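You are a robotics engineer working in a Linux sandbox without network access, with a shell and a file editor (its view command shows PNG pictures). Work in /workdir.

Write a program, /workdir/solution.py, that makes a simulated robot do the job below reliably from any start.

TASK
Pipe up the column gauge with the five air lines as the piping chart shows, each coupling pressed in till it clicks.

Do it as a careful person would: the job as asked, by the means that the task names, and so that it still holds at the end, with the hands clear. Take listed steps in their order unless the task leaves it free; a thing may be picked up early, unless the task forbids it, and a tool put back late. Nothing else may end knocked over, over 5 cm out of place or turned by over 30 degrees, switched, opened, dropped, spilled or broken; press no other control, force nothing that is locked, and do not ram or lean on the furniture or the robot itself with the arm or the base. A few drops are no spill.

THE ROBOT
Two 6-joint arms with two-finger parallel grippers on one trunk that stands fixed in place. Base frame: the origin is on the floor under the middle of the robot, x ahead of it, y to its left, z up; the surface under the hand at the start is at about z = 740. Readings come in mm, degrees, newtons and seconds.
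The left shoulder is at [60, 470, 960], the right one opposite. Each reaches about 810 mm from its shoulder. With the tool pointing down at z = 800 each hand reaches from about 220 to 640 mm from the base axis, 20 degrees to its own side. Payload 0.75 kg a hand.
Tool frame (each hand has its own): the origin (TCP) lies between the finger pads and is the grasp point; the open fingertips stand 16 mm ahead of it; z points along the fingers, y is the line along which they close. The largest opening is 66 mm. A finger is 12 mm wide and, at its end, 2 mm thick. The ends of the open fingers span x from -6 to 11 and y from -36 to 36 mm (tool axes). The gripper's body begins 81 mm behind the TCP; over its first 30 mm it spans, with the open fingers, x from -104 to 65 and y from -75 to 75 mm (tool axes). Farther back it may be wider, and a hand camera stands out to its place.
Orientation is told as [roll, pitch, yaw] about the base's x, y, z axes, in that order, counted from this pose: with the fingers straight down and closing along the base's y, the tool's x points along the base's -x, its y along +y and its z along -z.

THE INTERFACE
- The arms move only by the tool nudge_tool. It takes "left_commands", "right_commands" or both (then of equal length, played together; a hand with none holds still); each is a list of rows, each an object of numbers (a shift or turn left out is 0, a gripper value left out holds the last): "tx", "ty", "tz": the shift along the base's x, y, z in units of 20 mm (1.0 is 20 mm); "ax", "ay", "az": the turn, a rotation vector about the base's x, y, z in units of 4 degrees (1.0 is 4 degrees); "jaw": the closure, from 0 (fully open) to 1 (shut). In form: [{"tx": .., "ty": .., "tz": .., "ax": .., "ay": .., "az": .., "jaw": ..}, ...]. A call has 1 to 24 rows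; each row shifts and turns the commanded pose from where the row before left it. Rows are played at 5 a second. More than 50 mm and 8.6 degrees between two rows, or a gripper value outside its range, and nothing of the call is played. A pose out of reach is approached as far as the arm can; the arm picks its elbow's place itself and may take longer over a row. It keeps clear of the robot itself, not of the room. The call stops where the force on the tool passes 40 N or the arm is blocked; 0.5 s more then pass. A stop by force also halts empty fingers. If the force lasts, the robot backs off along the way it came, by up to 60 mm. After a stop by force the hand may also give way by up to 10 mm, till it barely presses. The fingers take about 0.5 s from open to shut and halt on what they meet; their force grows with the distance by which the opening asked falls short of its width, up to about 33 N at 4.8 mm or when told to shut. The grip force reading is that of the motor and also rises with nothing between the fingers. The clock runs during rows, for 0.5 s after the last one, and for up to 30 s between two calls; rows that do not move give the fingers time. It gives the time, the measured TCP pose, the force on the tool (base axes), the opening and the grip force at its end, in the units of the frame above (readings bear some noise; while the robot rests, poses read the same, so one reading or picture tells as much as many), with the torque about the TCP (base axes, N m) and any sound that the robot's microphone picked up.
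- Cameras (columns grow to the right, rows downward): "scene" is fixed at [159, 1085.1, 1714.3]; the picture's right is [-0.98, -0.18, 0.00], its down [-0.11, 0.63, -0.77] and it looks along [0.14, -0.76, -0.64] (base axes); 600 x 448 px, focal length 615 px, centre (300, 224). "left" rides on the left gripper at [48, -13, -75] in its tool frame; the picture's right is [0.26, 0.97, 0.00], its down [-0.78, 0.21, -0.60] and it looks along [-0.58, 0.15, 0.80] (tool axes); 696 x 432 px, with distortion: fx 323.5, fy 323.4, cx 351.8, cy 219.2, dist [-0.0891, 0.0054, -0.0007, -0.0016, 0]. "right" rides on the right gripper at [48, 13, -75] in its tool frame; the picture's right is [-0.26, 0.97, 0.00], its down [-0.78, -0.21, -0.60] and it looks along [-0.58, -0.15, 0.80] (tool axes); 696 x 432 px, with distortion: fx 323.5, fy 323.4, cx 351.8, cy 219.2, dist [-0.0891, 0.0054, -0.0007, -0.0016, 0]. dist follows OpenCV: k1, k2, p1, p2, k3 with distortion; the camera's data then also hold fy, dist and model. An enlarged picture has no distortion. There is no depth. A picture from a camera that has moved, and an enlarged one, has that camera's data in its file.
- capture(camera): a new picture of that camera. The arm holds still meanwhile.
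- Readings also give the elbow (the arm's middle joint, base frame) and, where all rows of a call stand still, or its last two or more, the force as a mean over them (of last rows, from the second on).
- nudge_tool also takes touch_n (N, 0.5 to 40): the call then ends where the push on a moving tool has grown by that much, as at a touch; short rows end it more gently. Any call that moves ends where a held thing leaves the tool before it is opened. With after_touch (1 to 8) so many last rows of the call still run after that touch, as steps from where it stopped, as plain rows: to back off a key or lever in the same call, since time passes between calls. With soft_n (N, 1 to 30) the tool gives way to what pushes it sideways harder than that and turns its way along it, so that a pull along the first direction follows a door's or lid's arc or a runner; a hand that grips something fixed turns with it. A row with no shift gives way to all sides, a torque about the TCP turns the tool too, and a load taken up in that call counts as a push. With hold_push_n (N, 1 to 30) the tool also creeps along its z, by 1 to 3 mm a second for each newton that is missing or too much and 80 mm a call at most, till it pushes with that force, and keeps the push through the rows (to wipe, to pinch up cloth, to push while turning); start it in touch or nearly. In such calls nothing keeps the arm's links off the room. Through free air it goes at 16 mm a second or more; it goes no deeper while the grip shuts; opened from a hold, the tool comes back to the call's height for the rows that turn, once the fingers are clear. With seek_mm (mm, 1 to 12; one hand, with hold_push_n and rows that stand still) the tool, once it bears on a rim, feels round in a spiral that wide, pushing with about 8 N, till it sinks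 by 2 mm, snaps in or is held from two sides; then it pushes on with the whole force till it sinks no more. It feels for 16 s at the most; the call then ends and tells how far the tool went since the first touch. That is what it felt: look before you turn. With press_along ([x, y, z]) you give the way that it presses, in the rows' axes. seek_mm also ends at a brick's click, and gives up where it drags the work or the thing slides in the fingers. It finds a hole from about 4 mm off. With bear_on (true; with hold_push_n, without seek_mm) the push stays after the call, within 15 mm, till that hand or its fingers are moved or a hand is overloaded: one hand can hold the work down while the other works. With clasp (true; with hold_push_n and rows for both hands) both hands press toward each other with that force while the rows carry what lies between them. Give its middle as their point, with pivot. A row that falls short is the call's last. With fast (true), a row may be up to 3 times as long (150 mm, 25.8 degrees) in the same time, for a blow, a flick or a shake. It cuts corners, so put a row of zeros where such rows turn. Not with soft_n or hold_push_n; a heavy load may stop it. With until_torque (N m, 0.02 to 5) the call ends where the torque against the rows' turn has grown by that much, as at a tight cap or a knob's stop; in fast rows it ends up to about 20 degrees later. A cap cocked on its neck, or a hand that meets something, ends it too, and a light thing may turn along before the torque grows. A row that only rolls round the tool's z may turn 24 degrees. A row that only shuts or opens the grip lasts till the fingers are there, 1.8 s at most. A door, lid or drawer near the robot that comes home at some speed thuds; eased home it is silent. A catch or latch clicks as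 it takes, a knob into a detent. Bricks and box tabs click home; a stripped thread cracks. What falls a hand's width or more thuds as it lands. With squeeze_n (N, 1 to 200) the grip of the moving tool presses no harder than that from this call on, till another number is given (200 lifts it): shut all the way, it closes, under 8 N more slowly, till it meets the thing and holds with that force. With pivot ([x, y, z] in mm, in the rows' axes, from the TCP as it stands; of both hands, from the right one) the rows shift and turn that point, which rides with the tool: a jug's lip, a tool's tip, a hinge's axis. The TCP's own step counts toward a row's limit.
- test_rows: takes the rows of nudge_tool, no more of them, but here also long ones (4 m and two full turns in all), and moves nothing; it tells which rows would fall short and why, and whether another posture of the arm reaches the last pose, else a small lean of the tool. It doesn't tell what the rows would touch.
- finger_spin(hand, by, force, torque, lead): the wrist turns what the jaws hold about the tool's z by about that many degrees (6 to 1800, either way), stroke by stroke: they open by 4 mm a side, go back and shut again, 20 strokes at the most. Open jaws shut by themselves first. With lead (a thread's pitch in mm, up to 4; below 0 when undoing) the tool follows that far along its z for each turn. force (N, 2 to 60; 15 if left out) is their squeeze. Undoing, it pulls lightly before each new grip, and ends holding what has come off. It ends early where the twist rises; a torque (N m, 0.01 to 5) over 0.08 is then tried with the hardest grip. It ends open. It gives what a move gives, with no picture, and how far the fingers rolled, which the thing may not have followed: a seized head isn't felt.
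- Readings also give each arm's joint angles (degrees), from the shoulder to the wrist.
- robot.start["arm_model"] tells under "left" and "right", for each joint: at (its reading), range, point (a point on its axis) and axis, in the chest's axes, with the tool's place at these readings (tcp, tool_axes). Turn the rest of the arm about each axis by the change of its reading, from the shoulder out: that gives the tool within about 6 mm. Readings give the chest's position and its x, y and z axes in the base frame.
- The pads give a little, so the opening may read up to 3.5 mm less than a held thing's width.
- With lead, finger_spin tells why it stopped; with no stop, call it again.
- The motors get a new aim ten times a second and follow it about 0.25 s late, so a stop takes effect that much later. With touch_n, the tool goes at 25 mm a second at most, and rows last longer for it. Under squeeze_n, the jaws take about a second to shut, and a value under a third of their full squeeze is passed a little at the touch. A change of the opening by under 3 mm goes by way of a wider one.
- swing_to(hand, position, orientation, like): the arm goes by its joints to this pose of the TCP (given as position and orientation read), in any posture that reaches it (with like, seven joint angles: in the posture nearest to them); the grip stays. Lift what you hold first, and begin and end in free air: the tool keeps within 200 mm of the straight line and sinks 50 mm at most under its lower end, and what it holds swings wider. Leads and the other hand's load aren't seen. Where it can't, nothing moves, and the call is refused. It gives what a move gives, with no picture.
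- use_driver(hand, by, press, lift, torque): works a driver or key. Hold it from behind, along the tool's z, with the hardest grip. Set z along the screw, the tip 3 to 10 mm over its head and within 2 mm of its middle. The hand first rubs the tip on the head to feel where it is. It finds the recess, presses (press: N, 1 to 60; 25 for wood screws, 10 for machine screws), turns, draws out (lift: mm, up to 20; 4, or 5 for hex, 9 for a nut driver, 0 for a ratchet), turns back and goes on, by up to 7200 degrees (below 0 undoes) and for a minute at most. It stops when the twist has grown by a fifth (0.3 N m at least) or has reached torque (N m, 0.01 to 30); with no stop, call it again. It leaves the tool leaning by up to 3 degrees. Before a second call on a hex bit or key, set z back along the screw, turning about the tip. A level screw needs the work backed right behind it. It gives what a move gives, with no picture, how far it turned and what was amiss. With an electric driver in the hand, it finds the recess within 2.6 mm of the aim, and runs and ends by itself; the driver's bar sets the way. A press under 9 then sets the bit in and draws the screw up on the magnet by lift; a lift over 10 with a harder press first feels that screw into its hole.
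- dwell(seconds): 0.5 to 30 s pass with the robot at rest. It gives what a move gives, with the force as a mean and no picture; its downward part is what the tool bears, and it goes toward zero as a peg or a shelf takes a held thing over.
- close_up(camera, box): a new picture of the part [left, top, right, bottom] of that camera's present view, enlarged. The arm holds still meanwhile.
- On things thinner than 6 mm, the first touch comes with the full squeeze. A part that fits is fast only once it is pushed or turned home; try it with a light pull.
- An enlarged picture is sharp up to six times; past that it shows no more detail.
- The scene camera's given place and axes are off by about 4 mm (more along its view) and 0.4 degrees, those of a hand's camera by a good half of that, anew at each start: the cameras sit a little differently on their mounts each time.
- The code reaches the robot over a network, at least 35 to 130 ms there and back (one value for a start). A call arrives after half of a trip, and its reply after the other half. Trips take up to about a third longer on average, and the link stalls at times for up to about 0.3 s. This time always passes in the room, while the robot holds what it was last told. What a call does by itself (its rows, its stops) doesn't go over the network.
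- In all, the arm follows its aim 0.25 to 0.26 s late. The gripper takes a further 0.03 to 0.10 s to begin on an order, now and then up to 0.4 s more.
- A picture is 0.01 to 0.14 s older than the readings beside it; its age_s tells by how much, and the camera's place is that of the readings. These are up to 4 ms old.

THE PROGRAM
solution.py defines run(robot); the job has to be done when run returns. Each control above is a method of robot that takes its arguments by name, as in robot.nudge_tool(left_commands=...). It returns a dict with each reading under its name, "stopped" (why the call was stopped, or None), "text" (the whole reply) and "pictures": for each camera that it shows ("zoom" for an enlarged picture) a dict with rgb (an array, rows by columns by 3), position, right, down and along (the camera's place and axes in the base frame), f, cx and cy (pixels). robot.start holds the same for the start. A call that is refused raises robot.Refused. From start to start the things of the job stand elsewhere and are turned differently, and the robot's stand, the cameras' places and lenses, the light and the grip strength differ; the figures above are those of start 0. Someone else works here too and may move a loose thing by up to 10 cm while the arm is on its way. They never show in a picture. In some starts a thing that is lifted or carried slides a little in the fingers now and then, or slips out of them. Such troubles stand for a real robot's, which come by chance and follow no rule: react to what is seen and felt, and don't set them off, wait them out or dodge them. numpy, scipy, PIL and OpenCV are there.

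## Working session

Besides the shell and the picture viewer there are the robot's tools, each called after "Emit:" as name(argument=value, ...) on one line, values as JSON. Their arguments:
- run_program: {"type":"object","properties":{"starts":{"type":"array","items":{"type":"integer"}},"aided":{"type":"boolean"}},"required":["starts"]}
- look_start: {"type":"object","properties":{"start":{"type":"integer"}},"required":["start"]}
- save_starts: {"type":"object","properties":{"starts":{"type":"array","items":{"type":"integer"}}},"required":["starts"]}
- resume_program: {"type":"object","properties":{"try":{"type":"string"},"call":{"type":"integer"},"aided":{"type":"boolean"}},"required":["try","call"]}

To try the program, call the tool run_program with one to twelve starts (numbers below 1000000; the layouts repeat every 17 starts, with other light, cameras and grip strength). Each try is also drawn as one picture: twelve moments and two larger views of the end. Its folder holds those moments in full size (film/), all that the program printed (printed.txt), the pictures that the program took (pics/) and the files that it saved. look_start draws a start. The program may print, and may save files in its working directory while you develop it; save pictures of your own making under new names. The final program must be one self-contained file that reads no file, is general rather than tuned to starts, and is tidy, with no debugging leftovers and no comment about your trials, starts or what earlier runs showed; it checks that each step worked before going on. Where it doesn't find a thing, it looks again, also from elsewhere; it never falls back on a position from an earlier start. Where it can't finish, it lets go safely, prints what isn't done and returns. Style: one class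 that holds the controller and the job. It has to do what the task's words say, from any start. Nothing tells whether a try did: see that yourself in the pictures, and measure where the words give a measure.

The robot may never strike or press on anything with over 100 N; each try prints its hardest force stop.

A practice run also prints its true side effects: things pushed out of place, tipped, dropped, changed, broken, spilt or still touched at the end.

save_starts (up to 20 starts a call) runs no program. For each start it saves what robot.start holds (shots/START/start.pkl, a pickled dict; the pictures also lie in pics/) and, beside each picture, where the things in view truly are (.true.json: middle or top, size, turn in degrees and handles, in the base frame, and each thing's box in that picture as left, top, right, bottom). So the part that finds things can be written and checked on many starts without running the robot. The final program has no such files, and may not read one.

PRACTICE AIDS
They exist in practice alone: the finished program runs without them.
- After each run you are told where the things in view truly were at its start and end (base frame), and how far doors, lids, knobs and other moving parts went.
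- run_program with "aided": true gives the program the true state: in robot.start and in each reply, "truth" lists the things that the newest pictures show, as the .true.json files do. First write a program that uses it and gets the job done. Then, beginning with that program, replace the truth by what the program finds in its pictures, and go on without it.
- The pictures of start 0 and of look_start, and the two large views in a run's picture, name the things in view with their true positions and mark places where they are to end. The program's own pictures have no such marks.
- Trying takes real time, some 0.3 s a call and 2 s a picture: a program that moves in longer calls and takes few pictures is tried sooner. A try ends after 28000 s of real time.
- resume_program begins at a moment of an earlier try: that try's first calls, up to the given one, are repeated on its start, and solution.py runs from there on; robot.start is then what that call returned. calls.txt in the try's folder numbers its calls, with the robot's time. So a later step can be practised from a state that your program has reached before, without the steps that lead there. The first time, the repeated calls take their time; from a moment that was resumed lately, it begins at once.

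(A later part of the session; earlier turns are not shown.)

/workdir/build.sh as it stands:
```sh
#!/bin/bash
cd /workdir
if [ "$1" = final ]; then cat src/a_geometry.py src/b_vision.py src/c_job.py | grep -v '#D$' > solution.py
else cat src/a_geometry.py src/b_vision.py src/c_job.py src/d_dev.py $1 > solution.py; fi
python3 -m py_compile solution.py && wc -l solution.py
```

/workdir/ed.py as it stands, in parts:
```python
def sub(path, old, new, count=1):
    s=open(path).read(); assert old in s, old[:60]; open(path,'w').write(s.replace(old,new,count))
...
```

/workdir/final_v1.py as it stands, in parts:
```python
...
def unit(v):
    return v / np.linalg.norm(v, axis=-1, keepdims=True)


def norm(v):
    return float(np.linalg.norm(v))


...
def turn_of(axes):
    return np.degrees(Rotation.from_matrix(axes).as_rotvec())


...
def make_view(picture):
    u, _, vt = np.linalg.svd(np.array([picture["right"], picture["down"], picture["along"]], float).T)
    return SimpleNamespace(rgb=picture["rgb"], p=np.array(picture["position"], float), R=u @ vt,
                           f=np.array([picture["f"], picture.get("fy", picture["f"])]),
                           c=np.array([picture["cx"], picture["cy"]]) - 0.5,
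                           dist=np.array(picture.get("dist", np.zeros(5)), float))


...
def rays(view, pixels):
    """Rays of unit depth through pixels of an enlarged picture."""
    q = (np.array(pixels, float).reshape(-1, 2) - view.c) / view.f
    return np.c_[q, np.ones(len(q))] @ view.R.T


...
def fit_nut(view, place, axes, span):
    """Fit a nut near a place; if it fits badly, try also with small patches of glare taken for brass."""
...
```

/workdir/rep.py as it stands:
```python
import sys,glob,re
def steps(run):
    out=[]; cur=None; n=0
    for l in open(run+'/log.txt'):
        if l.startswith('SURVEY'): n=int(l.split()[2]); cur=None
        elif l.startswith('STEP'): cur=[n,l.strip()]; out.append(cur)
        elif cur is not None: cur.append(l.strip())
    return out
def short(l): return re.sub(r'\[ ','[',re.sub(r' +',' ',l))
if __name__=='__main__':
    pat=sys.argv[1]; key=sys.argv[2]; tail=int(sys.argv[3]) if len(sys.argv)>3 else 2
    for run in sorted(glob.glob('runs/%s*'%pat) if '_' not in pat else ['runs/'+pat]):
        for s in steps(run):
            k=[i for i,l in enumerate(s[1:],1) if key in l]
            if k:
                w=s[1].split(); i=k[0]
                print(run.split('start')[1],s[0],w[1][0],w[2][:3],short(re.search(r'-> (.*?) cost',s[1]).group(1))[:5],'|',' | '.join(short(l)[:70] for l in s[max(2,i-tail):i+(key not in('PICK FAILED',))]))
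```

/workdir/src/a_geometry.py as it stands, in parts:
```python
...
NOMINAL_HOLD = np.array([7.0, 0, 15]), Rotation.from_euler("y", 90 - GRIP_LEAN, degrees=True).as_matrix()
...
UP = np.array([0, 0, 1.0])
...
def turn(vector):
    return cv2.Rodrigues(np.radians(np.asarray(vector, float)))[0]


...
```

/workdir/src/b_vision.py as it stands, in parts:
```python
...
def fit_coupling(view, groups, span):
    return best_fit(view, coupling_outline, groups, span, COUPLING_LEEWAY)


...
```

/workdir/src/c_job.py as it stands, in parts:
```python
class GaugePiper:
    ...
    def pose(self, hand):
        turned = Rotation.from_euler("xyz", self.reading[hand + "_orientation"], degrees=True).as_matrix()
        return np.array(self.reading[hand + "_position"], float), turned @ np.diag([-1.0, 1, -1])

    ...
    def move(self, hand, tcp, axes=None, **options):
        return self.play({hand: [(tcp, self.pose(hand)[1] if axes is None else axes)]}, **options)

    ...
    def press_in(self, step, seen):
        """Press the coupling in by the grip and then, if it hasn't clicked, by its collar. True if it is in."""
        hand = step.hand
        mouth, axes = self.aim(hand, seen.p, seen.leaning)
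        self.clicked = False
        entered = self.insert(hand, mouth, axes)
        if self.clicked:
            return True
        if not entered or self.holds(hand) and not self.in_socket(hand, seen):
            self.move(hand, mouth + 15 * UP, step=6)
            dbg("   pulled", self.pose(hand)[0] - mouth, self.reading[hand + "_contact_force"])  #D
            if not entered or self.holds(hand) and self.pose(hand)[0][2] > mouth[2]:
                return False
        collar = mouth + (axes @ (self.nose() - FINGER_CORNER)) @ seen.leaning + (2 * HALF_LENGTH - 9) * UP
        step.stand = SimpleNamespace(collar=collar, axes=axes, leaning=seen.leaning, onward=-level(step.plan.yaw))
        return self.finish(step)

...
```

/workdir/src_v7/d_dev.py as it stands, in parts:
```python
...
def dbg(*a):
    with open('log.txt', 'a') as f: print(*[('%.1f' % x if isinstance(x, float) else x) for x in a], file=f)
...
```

```bash
cd /workdir && python3 - <<'E'
import glob,re
from rep import steps,short
n=0
for run in sorted(glob.glob('runs/03[0-6]_*')+glob.glob('runs/04[01]_*')):
    try: S=steps(run)
    except Exception: continue
    for s in S:
        for i,l in enumerate(s):
            if i>1 and l.startswith('seek'):
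                nut=[x for x in s[2:i] if x.startswith('nut')][-1]
                rest=[short(x)[:46] for x in s[i+1:] if x.split()[0] in('press','socket','pulled','collar','PLUG')][:3]
                print(run[5:8],run.split('start')[1],s[0],short(nut)[:28],'|',short(l).split('] [')[0],'|',' | '.join(re.sub(r'(press \w+).*',r'\1',x) for x in rest))
E
```

```text
030 204 79 nut 0.85 [1.3 -0.1 -0.5] [2. | seek False [3.5 0.3 -8.6 | press False | socket [-0.2 0.3 -9.2] | press True
030 204 157 nut 0.96 [0.1 -1.3 0.5] [-4. | seek False [1.3 0.3 -7.7 | press False | socket [1.6 -0.4 -11.3] | press True
030 204 671 nut 0.99 [0.4 -1. 0.8] [-4.6 | seek False [0.8 0.3 -7.8 | press False | socket [1.6 0.7 -9.1] | press True
030 206 411 nut 1.00 [-1.6 0.4 0.5] [-1. | seek False [-3.4 1.1 -7.4 | press False | socket [0.9 1.1 -5.3] | press False
030 206 1140 nut 0.80 [1. 1.1 6.3] [6.2 - | seek False [-0.2 -3. -6.5 | press False | socket [-0.5 -1.8 -6.3] | press True
030 207 88 nut 0.87 [0.6 -2.4 0.9] [3.8 | seek False [-0.6 2.1 -9.  | press False | socket [-3.1 3. -10. ] | press True
030 207 254 nut 0.74 [1.1 1.6 -0.5] [3.7 | seek False [-0.6 -0.3 -10.2 | press True
030 208 273 nut 0.64 [0.2 0.7 -0.4] [2.5 | seek False [-2.6 0.3 -7.5 | press False | socket [-2.9 1.7 -7.9] | press True
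030 209 25 nut 0.99 [0.2 -0.8 0.1] [3.5 | seek False [2.6 0.8 -7.4 | press False | socket [-2.3 -0.3 -7.2] | press False
030 209 367 nut 0.86 [0. -1. 0.4] [-3.4  | seek False [-1.2 1.3 -7.7 | press True
030 209 423 nut 0.79 [0.7 0.8 2. ] [2.9  | seek False [0.5 -2.2 -6.8 | press False | socket [-3.7 0.9 -7. ] | press True
030 210 26 nut 1.00 [-0.1 -0.1 0.7] [2. | seek False [-1. -0.9 -8.5 | press True
030 210 86 nut 0.83 [0. -0.8 0.5] [-2.2 | seek False [-2.1 -0.9 -7.3 | press False | socket [-2.6 0.4 -9.1] | press True
030 210 456 nut 0.85 [-1.2 0.2 2.2] [-1. | seek False [1.6 -0.1 -7.9 | press False | socket [-2.6 -0.1 -8.4] | press True
030 210 632 nut 1.00 [0.4 -0.2 0.6] [1.5 | seek False [0.2 -0.1 -8.8 | press True
030 210 783 nut 0.91 [3.1 -0.8 2.9] [-2. | seek False [-2. -1.5 -8.1 | press False | socket [-2.9 -0.3 -8.4] | press True
030 211 549 nut 0.88 [3.4 -0. 2.3] [2.6  | seek False [-1. 2.2 -7.6 | press False | socket [-2.8 1.9 -8.7] | press True
030 211 783 nut 0.83 [0.8 0.9 -0.4] [2.6 | seek False [-0.7 0.3 -4.9 | press False | socket [-2.8 1. -7.6] | press True
030 212 656 nut 1.00 [0.1 -0.1 0.1] [1.8 | seek False [-1.5 -0.3 -8.6 | press True
030 213 25 nut 0.97 [0.4 -0.8 0.1] [2.2 | seek True [-1.7 -0.6 -11.  | press True
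030 213 169 nut 0.99 [-0.4 -0.2 -0.8] [2 | seek False [-0.6 0.1 -6.9 | press False | socket [-3.6 0.7 -7.4] | press True
030 213 287 nut 0.87 [1.2 -1.4 0. ] [2.1 | seek False [-4.6 -0.7 -7.1 | press False | socket [-2.7 -1.3 -7.8] | press True
030 213 457 nut 0.77 [-1.8 2.3 -0. ] [1. | seek False [-2. -0.7 -8.5 | press False | socket [-1. -0.9 -8.4] | press True
030 213 539 nut 1.00 [-0.1 -0.6 -0.1] [1 | seek False [3.6 -0. -5.  | press False | socket [-1.5 -0.9 -5.7] | press False
030 214 145 nut 0.68 [-0.9 1.9 0.4] [-1. | seek False [-1.8 3.4 -6.9 | press False | socket [-0.8 3. -8.4] | press True
030 214 435 nut 0.81 [1.1 1.5 0.8] [-1.4 | seek False [-2.8 1. -8.2 | press True
030 215 52 nut 1.00 [0.4 -0.5 0.8] [-2. | seek False [-1.3 0.4 -7.8 | press False | socket [-0. 0.4 -9.2] | press True
030 215 136 nut 0.69 [1.7 0. 0.7] [-0.6  | seek False [2. 0.8 -9.2 | press False | socket [3.1 -0.3 -10.1] | press False
030 215 504 nut 0.59 [-0.8 -1.7 1.5] [-1 | seek True [-0.9 0.3 -12.8 | press True
033 208 19 nut 0.75 [-0.1 1.7 6.1] [2.1 | seek False [-5.2 -6.6 -2.6 | press False | pulled [-5.5 -6.7 -1.9] [-0.2, -0.3, -3.4] | press False
033 215 19 nut 0.87 [1.1 -0.3 1.3] [-0. | seek False [1. 0.1 -8.5 | press False | socket [2.4 -0.3 -9. ] 2.8 | collar 0.70 [-2.2 1.4 1.7] [-0.4 0.8 -0. ]
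034 204 19 nut 0.80 [0.9 0. -0.2] [2.7  | seek False [0.1 -0.6 -9.2 | press False | socket [2. -1.3 -9.2] 4.7 | collar 0.75 [0.8 -1. -1.9] [-0. -1.8 -0. ]
034 207 19 nut 0.79 [0.2 1.2 1. ] [4.6  | seek False [2.3 0.4 -5.6 | press False | socket [-9.8 4. -2. ] 23.7 | pulled [-1. -0.4 2.3] [2.4, 1.6, -3.1]
035 204 22 nut 0.84 [1.2 -0.4 -0.4] [2. | seek False [-5.8 -0. -11.8 | press False | socket [-14.9 4.5 -7.5] 21.6 | pulled [-3.6 0.1 4.8] [-0.3, 0.5, -2.2]
035 207 22 nut 0.86 [0.1 1.7 1.3] [3.4  | seek False [2.7 0.3 -10.1 | press False | socket [-1.2 1.1 -9.5] 6.9 | collar 0.71 [4.2 -1. 0.9] [0.4 -1.5 -0. ]
035 212 22 nut 0.79 [1.8 -0.6 0.2] [-0. | seek False [-0.7 -0. -8.7 | press True
036 318 90 nut 0.99 [0.1 -0.8 -0.3] [-2 | seek False [0. 0.1 -8.  | press True
036 318 335 nut 0.99 [-1. -0.3 0.1] [-2. | seek False [-2.1 0.2 -10.4 | press False | socket [-0.6 0.3 -9.7] 2.4 | collar 0.75 [-1.6 -0.6 -0.8] [0. 1.1 -0. ]
036 319 712 nut 0.63 [-0.6 0.3 0.5] [-2. | seek False [-1.1 -1.9 -8.1 | press False | socket [-1.7 -0.5 -9.8] 2.3 | collar 0.72 [3.2 -2.4 0.7] [2.4 -5.2 -0. ]
036 320 112 nut 0.99 [1.4 -1.9 0.6] [-2. | seek False [-1.6 0.6 -7.4 | press True
036 320 175 nut 0.75 [1.4 -1.6 0.7] [-2. | seek False [-0.2 -1.3 -5.7 | press False | socket [-1.5 -0.6 -6.8] 0.4 | collar 0.70 [-0.6 -0.4 1.7] [0.4 -1.2 0. ]
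036 320 262 nut 1.00 [-0.3 -2.6 1.7] [-2 | seek False [3.9 0.8 -7.8 | press False | socket [3.2 1.1 -8.3] 5.8 | collar 0.64 [4.6 1. -0.6] [-1.5 -2.6 0. ]
036 320 358 nut 0.76 [1. -0.7 0.1] [-2.6 | seek False [-0.9 -1.9 -5.8 | press False | socket [-0.8 -0.6 -7.4] 1.1 | collar 0.75 [-0.8 -0.1 -0. ] [1.1 -0.2 0. ]
036 320 572 nut 0.93 [-3. 0.2 1. ] [-1.8 | seek False [-1. -0.1 -6.8 | press False | socket [1.4 -0.2 -7.9] 2.1 | collar 0.66 [-1.6 0.8 -0.4] [-0.1 -1. -0. ]
036 320 793 nut 0.68 [-0.2 -2. 1.6] [-2. | seek False [6.1 1.2 -6.5 | press False | socket [-1.3 1.2 -4. ] 17.1 | pulled [-0.2 -1.9 5.1] [2.5, -1.7, -4.0]
036 321 91 nut 0.84 [-0.5 2. -0.7] [3.  | seek False [0.3 -0.3 -7.5 | press False | socket [-2.9 -0. -8. ] 2.4 | collar 0.82 [2. 1.5 1. ] [0. 0.4 -0. ]
036 321 567 nut 0.96 [-1.9 2.4 -0. ] [3. | seek False [-3.9 -0.4 -7.6 | press False | socket [-2.6 0.1 -7.8] 4.2 | collar 0.81 [-6.2 0.8 0.8] [0.2 3.7 0. ]
036 321 656 nut 0.76 [-0.4 1.3 1.1] [2.7 | seek False [0.1 -0.4 -9.  | press True
036 322 434 nut 0.84 [0.7 1. 0.1] [-0.1  | seek False [-0.4 0. -9.  | press True
036 322 509 nut 0.73 [2.5 2.9 2.1] [0.6  | seek False [-3.4 1.6 -5.8 | press False | socket [-1.9 1.6 -7.3] 2.7 | collar 0.66 [-2.6 0.9 2.8] [0.3 -2.3 -0. ]
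036 323 22 nut 1.00 [0.5 -1.6 0.9] [-4. | seek False [4.7 1. -5.3 | press False | socket [-1.8 0.3 -5.9] 11.9 | collar 0.85 [6.2 0.1 1.2] [-0.5 0.1 0. ]
036 323 110 nut 0.84 [2.4 -0.6 0.2] [1.8 | seek False [0.2 0.4 -9.6 | press False | socket [-0.1 0.6 -11.3] 1.6 | collar 0.59 [3.3 -2. -3.6] [1. -1.9 0. ]
036 323 427 nut 0.77 [0.4 0.3 1.9] [2.4  | seek False [2.3 -0.7 -9.9 | press False | socket [-0.2 0.7 -10.6] 2.6 | collar 0.75 [1.9 -1.2 -0.4] [0.7 -0.4 0. ]
036 323 604 nut 0.95 [1. -1.6 0.8] [-4.8 | seek False [-0.2 0.4 -8.1 | press False | socket [-1. 0.3 -8.7] 1.5 | collar 0.70 [1. 0.4 0.1] [-0.5 -1.4 -0. ]
036 323 795 nut 1.00 [1.7 -0.8 0.9] [-4. | seek False [-0.4 0.6 -7.9 | press True
036 324 465 nut 0.75 [-3.6 -1.1 -1. ] [0 | seek False [0.7 1.2 -5.9 | press False | socket [-3.2 2.1 -6.1] 7.2 | collar 0.81 [3.9 -0.3 0.6] [1. -2.8 -0. ]
036 325 22 nut 0.76 [-0. 0.5 4.5] [7.1  | seek False [-2.1 -1.2 -8.9 | press True
036 325 196 nut 0.89 [0.1 3.2 1.3] [5.4  | seek False [-0.8 -2.2 -9.2 | press True
036 325 388 nut 0.95 [0.9 1.7 -1.3] [-1. | seek False [10.7 5.6 -5.7 | press False | pulled [-1.3 -1.1 4.3] [2.7, -1.5, -4.2] | press False
036 325 388 nut 1.00 [0.9 2.6 -1.6] [-0. | seek False [-0.2 -1.2 -6.6 | press False | socket [-3.1 -0.8 -6.3] 5.4 | collar 0.71 [0.8 -1.7 2.1] [0.1 -0.1 0. ]
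036 325 873 nut 1.00 [-0.5 -1.5 0.4] [-1 | seek False [1.6 1.8 -7.1 | press False | socket [-2.3 0.2 -6.6] 8.2 | collar 0.81 [5.7 3.3 0.9] [-1.9 -3.1 0. ]
036 326 375 nut 0.95 [-0.3 1.8 0.6] [2.9 | seek False [4.6 -1.9 -4.1 | press False | pulled [2.7 4.4 10.4] [3.1, 1.3, -2.3] | press False
036 326 483 nut 0.91 [2. 0.9 -0.6] [3.8  | seek False [-3.1 -0.7 -8.3 | press False | socket [-2.6 -0.5 -7.4] 2.2 | collar 0.71 [-0.5 -0.3 -0.7] [0.2 -0.6 -0. ]
036 327 22 nut 1.00 [-0.7 1.4 0.6] [3.  | seek False [-0.3 -0.2 -7.3 | press True
036 327 226 nut 0.87 [0.3 0.5 0.2] [2.5  | seek False [-0.9 0.1 -8.  | press True
036 327 287 nut 0.81 [1.5 0.8 1. ] [2.5  | seek False [-0.8 -1. -8.8 | press True
036 327 641 nut 0.89 [0.7 1. 0.2] [2. -1 | seek False [0.3 -0.6 -7.6 | press False | socket [-1.4 -0.3 -8.9] 4.9 | collar 0.71 [2.2 -1.1 -0.4] [0.4 -1.6 -0. ]
036 328 22 nut 1.00 [0.7 0.2 0.5] [3.8  | seek False [-0.5 -1.3 -9.5 | press True
036 328 404 nut 1.00 [0.6 -0.1 0.4] [3.8 | seek False [-0.6 -1.1 -9.6 | press True
036 328 496 nut 0.95 [-0.6 -0.8 1.6] [4. | seek False [-4.1 -0.9 -7.8 | press False | socket [-1.5 -1.1 -7.9] 4.7 | collar 0.73 [-3. -1. 2.8] [0.4 -0.3 -0. ]
036 329 422 nut 0.77 [0.3 -1. 0.2] [-2.1 | seek False [2.2 1.4 -9.9 | press True
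040 330 89 nut 0.90 [-0.8 0.5 3.6] [2.9 | seek False [-0.9 -0.2 -8.4 | press True
040 330 310 nut 0.69 [0. -1.9 0.2] [-1.3 | seek False [1.1 -0.4 -9.5 | press False | socket [-3. -0.2 -8.1] 6.1 | collar 0.78 [1.7 -0.6 -1.1] [0.4 -0.3 -0. ]
040 330 728 nut 0.66 [-0.4 2.1 0.2] [2.1 | seek False [1.9 -1.6 -7.  | press False | socket [-0.1 -1.3 -8.3] 1.0 | collar 0.70 [2.7 -2. 0.2] [0.6 -2.3 -0. ]
040 331 349 nut 0.78 [1.2 0.1 1.4] [-1.4 | seek False [0.1 0.3 -9.4 | press True
040 331 411 nut 1.00 [0.4 0.2 0. ] [3.1  | seek False [-0.3 -0.8 -8.8 | press True
040 331 466 nut 0.90 [0.7 -0.7 0.6] [-0. | seek False [-0.6 0.1 -8.5 | press True
040 332 82 nut 0.99 [0.4 0.2 0.4] [2. - | seek False [-0.4 -0.3 -8.7 | press True
040 332 250 nut 0.85 [1.1 -1. 0.1] [2.5  | seek False [-4.3 -0.6 -7.1 | press False | socket [-2.7 -1.3 -7.8] 2.7 | collar 0.69 [-2.8 0.8 0.5] [-0.8 1.1 -0. ]
040 332 420 nut 0.92 [1.6 -0.4 -0.3] [1. | seek False [-1.4 0.2 -8.8 | press False | socket [-1.7 0.3 -9.6] 0.4 | collar 0.63 [0.6 0.1 0.1] [0.2 -0.8 0. ]
040 333 247 nut 0.94 [0.4 1.5 1.1] [-1.1 | seek False [0.8 -0.6 -9.1 | press False | socket [-0.2 0.6 -10. ] 1.9 | collar 0.59 [5.4 -3.2 -2.7] [0.6 -2.6 -0. ]
040 333 390 nut 0.92 [0.8 1.2 0.8] [-1.2 | seek True [0. 1.3 -13.  | press True
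040 333 704 nut 0.77 [2.8 1.1 0.2] [-0.5 | seek False [-1.2 1.7 -7.6 | press True
040 334 104 nut 0.69 [0.3 -0.5 0.5] [-0. | seek False [-0.8 0.1 -8.9 | press True
040 334 470 nut 0.86 [1.4 0.2 1.1] [-0.6 | seek False [-0.1 -0.7 -10.4 | press False | socket [-2.2 0.8 -10. ] 2.0 | collar 0.72 [0.5 -1.4 -0.3] [0.7 0.5 0. ]
040 336 22 nut 0.94 [0.9 -0.8 0.1] [0.5 | seek False [3.4 0. -6.9 | press False | socket [-1.5 -0.9 -6.1] 8.2 | collar 0.82 [4.3 1.7 0.5] [0.1 0.3 -0. ]
040 336 196 nut 0.91 [1.3 -0.4 1.8] [-1. | seek False [-0.6 -0.6 -8.6 | press False | socket [-0.2 -0.2 -8.8] 1.4 | collar 0.65 [4.4 0.2 -0.3] [1.7 -3.8 -0. ]
040 336 282 nut 0.84 [3.9 -0.2 0.1] [-2. | seek False [-1.6 -0.1 -8.2 | press False | socket [-2.4 -0.6 -9.5] 2.0 | collar 0.70 [0.9 -0.2 -0.1] [-0.3 -1.8 -0. ]
040 336 435 nut 0.95 [2.7 -0.4 0.8] [-1. | seek False [-1.9 -0.4 -9.9 | press True
040 336 810 nut 1.00 [0.6 -0. 0.3] [0.7  | seek True [-0.5 -0.3 -9.1 | press True
040 337 104 nut 0.71 [-1.6 0.1 -0.4] [-1 | seek False [-0.2 -1.1 -11.8 | press True
040 338 784 nut 0.93 [-1. 2. 1.3] [3.3 1 | seek False [0.4 -0.3 -8.9 | press True
040 339 148 nut 0.94 [0.4 -1.2 -0.2] [0. | seek False [-2. -0.2 -7.8 | press False | socket [-2.4 -0.1 -8.4] 0.2 | collar 0.74 [-0.2 0.8 1. ] [-0.8 -0.1 -0. ]
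040 339 297 nut 0.96 [-0.3 0.1 0.8] [-1. | seek False [-2. 1.5 -9.4 | press True
040 339 572 nut 0.73 [0.3 2.5 1.4] [-0.8 | seek False [-2.5 0.3 -7.8 | press False | socket [-2.7 1.9 -8.7] 1.5 | collar 0.68 [0.2 -0.6 0.5] [0.9 -0.6 -0. ]
040 339 683 nut 1.00 [-0.1 0.1 -0.5] [0. | seek False [-1.1 0.3 -7.7 | press False | socket [-2.1 -0.2 -7.6] 2.6 | collar 0.81 [3.4 1.4 0.6] [-0.5 -2.3 0. ]
040 339 801 nut 1.00 [-0.3 0.8 -0.5] [0. | seek False [-1.4 -0.1 -8.9 | press True
040 340 504 nut 0.87 [1.5 -2.1 0.8] [-4. | seek False [-2. 0.7 -8.  | press False | socket [-1.2 0.6 -8.2] 1.1 | collar 0.71 [-1. -0.3 0.1] [-0.2 0.6 -0. ]
040 340 777 nut 0.81 [1.2 -0.8 -0.6] [2. | seek False [3.2 1.9 -2.4 | press False | pulled [-3.3 4.4 -0.2] [3.3, 3.4, -3.4] | PLUG FAILED 12.7
040 340 850 nut 0.82 [0.2 1. 2.1] [1.9 - | seek False [-1.8 -0.3 -7.2 | press True
040 340 982 nut 0.92 [0.2 -0.5 0.3] [2.5 | seek False [-3. 0.3 -6.7 | press False | socket [-0. -0.5 -8.8] 2.3 | collar 0.79 [-3.4 1.8 -1. ] [0.4 -0.1 0. ]
041 342 384 nut 0.62 [2.6 -0.7 0.8] [4.8 | seek False [0.3 -2.2 -7.7 | press False | socket [-1.2 -1. -8.2] 1.6 | collar 0.72 [0.2 -0.3 1. ] [1.2 -0.7 0. ]
041 342 645 nut 0.89 [0.3 1.3 1.4] [5.9  | seek False [-0.6 -1.6 -8.4 | press False | socket [-1.3 -0.9 -8. ] 1.4 | collar 0.77 [1.8 0.3 0.1] [0.7 -1.4 0. ]
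041 344 141 nut 0.99 [0.6 0.3 -0.1] [2.9 | seek False [-0.5 0.4 -8.1 | press True
041 344 583 nut 0.96 [-0.4 0.7 0.4] [2.4 | seek False [0. -0.2 -7.9 | press True
041 344 791 nut 0.85 [1.9 1. 1.5] [2.2 - | seek False [-1.5 0. -8.9 | press False | socket [0.9 -1. -11. ] 0.9 | collar 0.63 [0.8 -0.4 -2.9] [1.4 -4. -0. ]
041 345 22 nut 1.00 [0.4 -0.5 -0. ] [3. | seek False [-1.3 -0.8 -7.9 | press True
041 345 89 nut 1.00 [0.4 0.6 0.1] [4.1  | seek False [5. 2.3 -6.8 | press False | socket [1.6 0.4 -3.4] 17.2 | pulled [1.8 -1.1 8.6] [2.0, -1.6, -3.5]
041 345 409 nut 0.86 [-0.5 0.1 1. ] [-3. | seek False [-1. 0.6 -9.  | press True
041 346 112 nut 0.90 [0.2 -0.6 0.7] [-2. | seek False [-1.5 0.1 -9.5 | press True
041 346 215 nut 1.00 [0.7 0. 0.1] [2.3 - | seek False [4.6 4. -8.2 | press False | socket [-1.7 -0.4 -4. ] 16.5 | pulled [0.9 0.1 6.1] [2.3, -1.0, -3.4]
041 346 215 nut 0.99 [0.9 -2.4 -0.2] [1. | seek False [0.5 1. -9.  | press False | socket [4.2 4.4 -4.3] 4.6 | pulled [-2.8 -2.2 0.9] [1.5, -0.4, -3.9]
041 346 536 nut 0.87 [2.3 -1. -0.5] [-2. | seek False [0.6 1.3 -7.8 | press True
041 346 849 nut 0.88 [0.9 -0.8 0.5] [1.4 | seek False [-0.5 0.3 -8.6 | press True
041 349 412 nut 0.81 [0.4 0.1 0.2] [1.4  | seek False [0.1 -1. -7.8 | press False | socket [-2. 0.1 -7.9] 3.8 | collar 0.77 [2.2 -0.7 1.2] [-0.1 -0.2 -0. ]
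041 351 22 nut 1.00 [0.7 -1.9 1. ] [-2. | seek False [0.2 0.6 -7.9 | press True
041 351 87 nut 0.91 [1.4 -0.1 0.8] [-0. | seek False [-0.1 -0.2 -8.4 | press False | socket [-2.7 0.7 -8.5] 1.6 | collar 0.62 [1.9 -0.3 0.4] [-0.5 -0. -0. ]
041 351 178 nut 0.96 [-0.1 -4.5 0.8] [-1 | seek False [-1.1 -0.5 -7.6 | press False | socket [1.1 -1.5 -8.4] 1.8 | collar 0.59 [-0.9 -0.8 -0.5] [1.5 0.7 0. ]
041 351 645 nut 0.90 [1.6 0.1 1.7] [-0.4 | seek False [-1.9 -0.5 -8.5 | press True
041 352 225 nut 0.75 [-0.1 0. 2. ] [1.8  | seek False [-1.4 0.2 -6.4 | press False | socket [-1. 0.2 -7.4] 0.4 | collar 0.65 [-0.6 -0.2 2.6] [0.5 -2.4 0. ]
041 352 666 nut 0.94 [1.7 0.4 -0.7] [1.9 | seek False [1.1 2. -7.8 | press False | socket [-2.9 0.4 -8.4] 5.6 | collar 0.64 [7.9 2.2 -1.2] [-1.6 -3.8 -0. ]
041 353 22 nut 0.96 [0.7 -1.4 0.2] [0.3 | seek False [-0.3 -0.5 -7.8 | press True
041 353 85 nut 1.00 [1.1 -0.9 0.6] [1.4 | seek False [-0.7 -0.9 -7.5 | press True
041 353 288 nut 0.78 [1.4 -0.4 1.2] [-2. | seek False [0.1 -0.4 -8.4 | press True
041 353 523 nut 0.99 [0.8 -1.1 0.2] [0.3 | seek False [-0.8 -0.4 -6.8 | press False | socket [-1.8 -0.9 -7.6] 2.1 | collar 0.75 [2.3 0.8 -1.2] [-0.4 -3.3 -0. ]
041 353 954 nut 0.83 [0.1 -0.7 0.9] [-1. | seek False [-0.9 -1.1 -9.  | press True
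041 355 912 nut 0.92 [1.1 1.8 0.2] [3. 1 | seek False [-1. -0.9 -7.4 | press False | socket [1.1 -0.7 -9.8] 2.6 | collar 0.74 [-3.2 -0.8 1.5] [0.3 0.1 0. ]
041 357 22 nut 0.95 [-0.2 -1.1 0.6] [-4 | seek False [-2. 1. -6.3 | press False | socket [-0.4 0.7 -8.3] 4.8 | collar 0.80 [0.8 -0.2 0.7] [-0.7 -4.1 -0. ]
041 357 272 nut 0.97 [-0.8 0. -1.1] [2.  | seek False [-0.8 -1. -8.4 | press True
041 357 416 nut 0.97 [0.9 0.2 2. ] [2.6  | seek False [-3.6 -2.9 -3.1 | press False | pulled [-4. -3.7 4.8] [-0.4, -0.3, -3.0] | press False
041 357 416 nut 0.81 [-0.1 -0. -0.4] [2. | seek False [-1.1 0.4 -6.3 | press False | socket [-0.4 -0.2 -7.7] 1.4 | collar 0.71 [-2.2 1.4 0.7] [-0.3 -0.5 -0. ]
041 357 637 nut 0.72 [2.1 -0.7 -0. ] [-4 | seek False [2.5 0. -7.  | press False | socket [-2.6 -0.4 -4.7] 8.5 | pulled [0.9 -0.1 7.8] [3.2, -1.9, -2.2]
041 357 637 nut 0.78 [0.5 -0.2 0.2] [-4. | seek False [-4.3 -0.4 -7.3 | press False | socket [-2.7 -0.1 -8.3] 0.7 | collar 0.74 [-2.6 -0.9 0. ] [0.2 -0.8 -0. ]
041 368 22 nut 0.95 [0.6 -1.8 0.5] [-1. | seek False [0.2 -0.2 -7.4 | press True
041 368 287 nut 0.99 [0.6 -0.9 0.6] [-2. | seek False [-0.8 0.5 -7.8 | press True
041 368 467 nut 0.95 [-0.2 0.9 -1.8] [-2 | seek False [-0.2 -1.6 -7.  | press False | socket [-1.6 -1.4 -9.1] 1.4 | collar 0.86 [2. -2.3 -2.8] [0.3 -2.5 0. ]
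041 368 636 nut 0.83 [-0.4 0.3 1.6] [-0. | seek False [-0.2 0.2 -8.8 | press True
```

```bash
cd /workdir && cat > k6.py <<'E'
import sys,json,cv2,numpy as np,importlib.util
sp=importlib.util.spec_from_file_location('m','final_v1.py'); m=importlib.util.module_from_spec(sp); sp.loader.exec_module(m)
np.set_printoptions(precision=1,suppress=True)
def load(run,n):
    j=json.load(open('runs/%s/pics/%03d_zoom.json'%(run,n))); j['rgb']=cv2.imread('runs/%s/pics/%03d_zoom.png'%(run,n))[...,::-1].copy(); return m.make_view(j)
if __name__=='__main__':
    ims=[]
    for n,px in ((410,(325,130)),(413,(355,120)),(433,(360,170)),(442,(330,35))):
        v=load('044_start378',n); ray=m.unit(m.rays(v,px)[0])
        for d in {410:(125,135),413:(95,105,115),433:(90,100,110),442:(110,120)}[n]:
            f=m.fit_nut(v,v.p+d*ray,np.eye(3),8); print(n,d,f.p,'%.2f'%f.share,m.turn_of(f.R), 'dist %.1f'%m.norm(f.p-v.p))
E
python3 k6.py
```

```text
410 125 [ 564.9 -241.3  798.3] 0.42 [-1.   2.4 -4.5] dist 105.8
410 135 [ 595.3 -245.7  785.4] 0.67 [ 1.9 -2.9 -3.5] dist 139.0
413 95 [ 595.3 -244.2  784.5] 0.77 [ 3.4 -2.7 -4.4] dist 109.5
413 105 [ 595.3 -244.2  784.5] 0.77 [ 3.4 -2.7 -4.4] dist 109.5
413 115 [ 595.8 -244.3  784.3] 0.78 [ 3.3 -2.9 -4.5] dist 110.0
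433 90 [ 591.8 -244.4  788.6] 0.35 [ 3.5  6.1 -2.1] dist 100.8
433 100 [ 599.9 -246.3  783.2] 0.45 [-0.  -6.1  5. ] dist 109.8
433 110 [ 599.8 -246.2  783.3] 0.45 [ 0.2 -5.6  4.4] dist 109.7
442 110 [ 596.  -244.1  784.9] 0.71 [ 2.7 -1.6 -3.5] dist 123.4
442 120 [ 595.9 -244.1  785. ] 0.74 [ 2.7 -1.6 -3.4] dist 123.3
```

```bash
cd /workdir && cat > k7.py <<'E'
from k6 import *
from types import SimpleNamespace
mounted=np.array([[-0.26,0.97,0],[-0.78,-0.21,-0.60],[-0.58,-0.15,0.80]]).T; u,_,vt=np.linalg.svd(mounted); mounted=u@vt
eye=np.array([48,13,-75.])
def held(run,n,swv=range(-18,19,6)):
    v=load(run,n); v.axes=v.R@mounted.T; v.tcp=v.p-v.axes@eye
    nominal=m.NOMINAL_HOLD[1]; swivels=[v.axes@nominal@m.turn([0,s,0]) for s in swv]
    for back in (8,0):
        places=[v.tcp+z*v.axes[:,2] for z in range(5,18,3)]
        f=m.fit_coupling(v,[[(p+back*R[:,2],R) for R in swivels] for p in places],7)
        print(n,back,'%.2f'%f.share,(f.p-v.tcp)@v.axes,m.turn_of(v.axes.T@f.R),'tip',f.p+21.5*f.R[:,2],'axis',f.R[:,2].round(2).tolist())
for n in (407,413,433): held('044_start378',n)
held('044_start378',433,range(-42,43,6))
E
python3 k7.py; grep -h -B1 "   socket" runs/036*/log.txt runs/04[01]*/log.txt | grep held | awk '{print $2}' | sort -n | head -20 | tr '\n' ' '
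```

```text
407 8 0.71 [ 7.2  0.4 14.6] [ 0.  58.8 -0. ] tip [ 457.5 -239.5  828.9] axis [-0.04, -0.02, -1.0]
407 0 0.73 [ 7.3  0.4 14.8] [ 0.1 57.5 -0.1] tip [ 458.1 -239.7  828.7] axis [-0.02, -0.02, -1.0]
413 8 0.81 [ 7.3  0.4 14.3] [-0. 59.  0.] tip [ 592.6 -243.3  794.7] axis [0.04, 0.03, -1.0]
413 0 0.81 [ 7.3  0.4 14.3] [-0.1 59.   0. ] tip [ 592.7 -243.4  794.7] axis [0.04, 0.03, -1.0]
433 8 0.76 [ 7.1  0.7 11.1] [ 0.1 77.5 -0.1] tip [ 581.7 -243.3  776.4] axis [-0.27, 0.11, -0.96]
433 0 0.76 [ 7.   0.7 11.2] [ 0.2 76.9 -0.1] tip [ 582.1 -243.5  776.4] axis [-0.26, 0.1, -0.96]
433 8 0.75 [ 7.1  0.7 11.2] [ 0.2 77.3 -0.1] tip [ 581.9 -243.4  776.4] axis [-0.26, 0.11, -0.96]
433 0 0.76 [ 7.   0.7 11.2] [ 0.2 76.9 -0.1] tip [ 582.1 -243.5  776.4] axis [-0.26, 0.1, -0.96]
0.44 0.45 0.50 0.51 0.53 0.54 0.54 0.54 0.54 0.55 0.55 0.56 0.56 0.56 0.56 0.56 0.56 0.57 0.57 0.57 
```

View /workdir/runs/044_start378/pics/433_zoom.png

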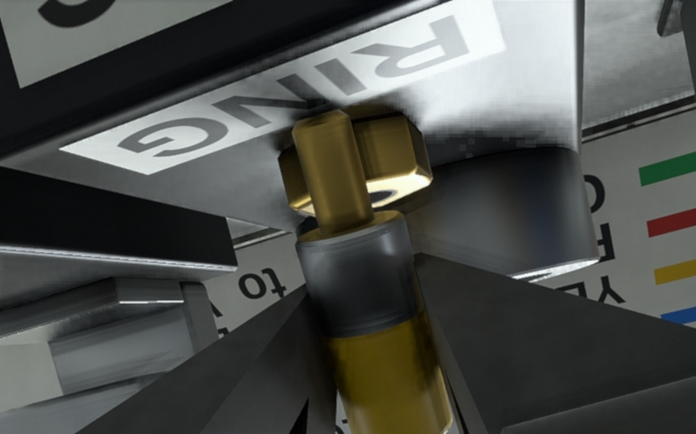

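```bash
cd /workdir && python3 - <<'E'
from ed import *
sub(C,"""            self.move(hand, mouth + 15 * UP, step=6)
            dbg("   pulled\"""","""            for _ in range(3):                              # the soft joints may swallow most of a pull
                if self.pose(hand)[0][2] < mouth[2] + 3:
                    self.move(hand, mouth + 15 * UP, step=6)
            dbg("   pulled\"""")
E
sed -n '/def press_in/,/def finish/p' src/c_job.py; ./build.sh; python3 -c "print([(n,n%17) for n in list(range(386,398))])"
```

```text
    def press_in(self, step, seen):
        """Press the coupling in by the grip and then, if it hasn't clicked, by its collar. True if it is in."""
        hand = step.hand
        mouth, axes = self.aim(hand, seen.p, seen.leaning)
        self.clicked = False
        entered = self.insert(hand, mouth, axes)
        if self.clicked:
            return True
        if not entered or self.holds(hand) and not self.in_socket(hand, seen):
            for _ in range(3):                              # the soft joints may swallow most of a pull
                if self.pose(hand)[0][2] < mouth[2] + 3:
                    self.move(hand, mouth + 15 * UP, step=6)
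            dbg("   pulled", self.pose(hand)[0] - mouth, self.reading[hand + "_contact_force"])  #D
            if not entered or self.holds(hand) and self.pose(hand)[0][2] > mouth[2]:
                return False
        collar = mouth + (axes @ (self.nose() - FINGER_CORNER)) @ seen.leaning + (2 * HALF_LENGTH - 9) * UP
        step.stand = SimpleNamespace(collar=collar, axes=axes, leaning=seen.leaning, onward=-level(step.plan.yaw))
        return self.finish(step)

    def finish(self, step):
1771 solution.py
[(386, 12), (387, 13), (388, 14), (389, 15), (390, 16), (391, 0), (392, 1), (393, 2), (394, 3), (395, 4), (396, 5), (397, 6)]
```

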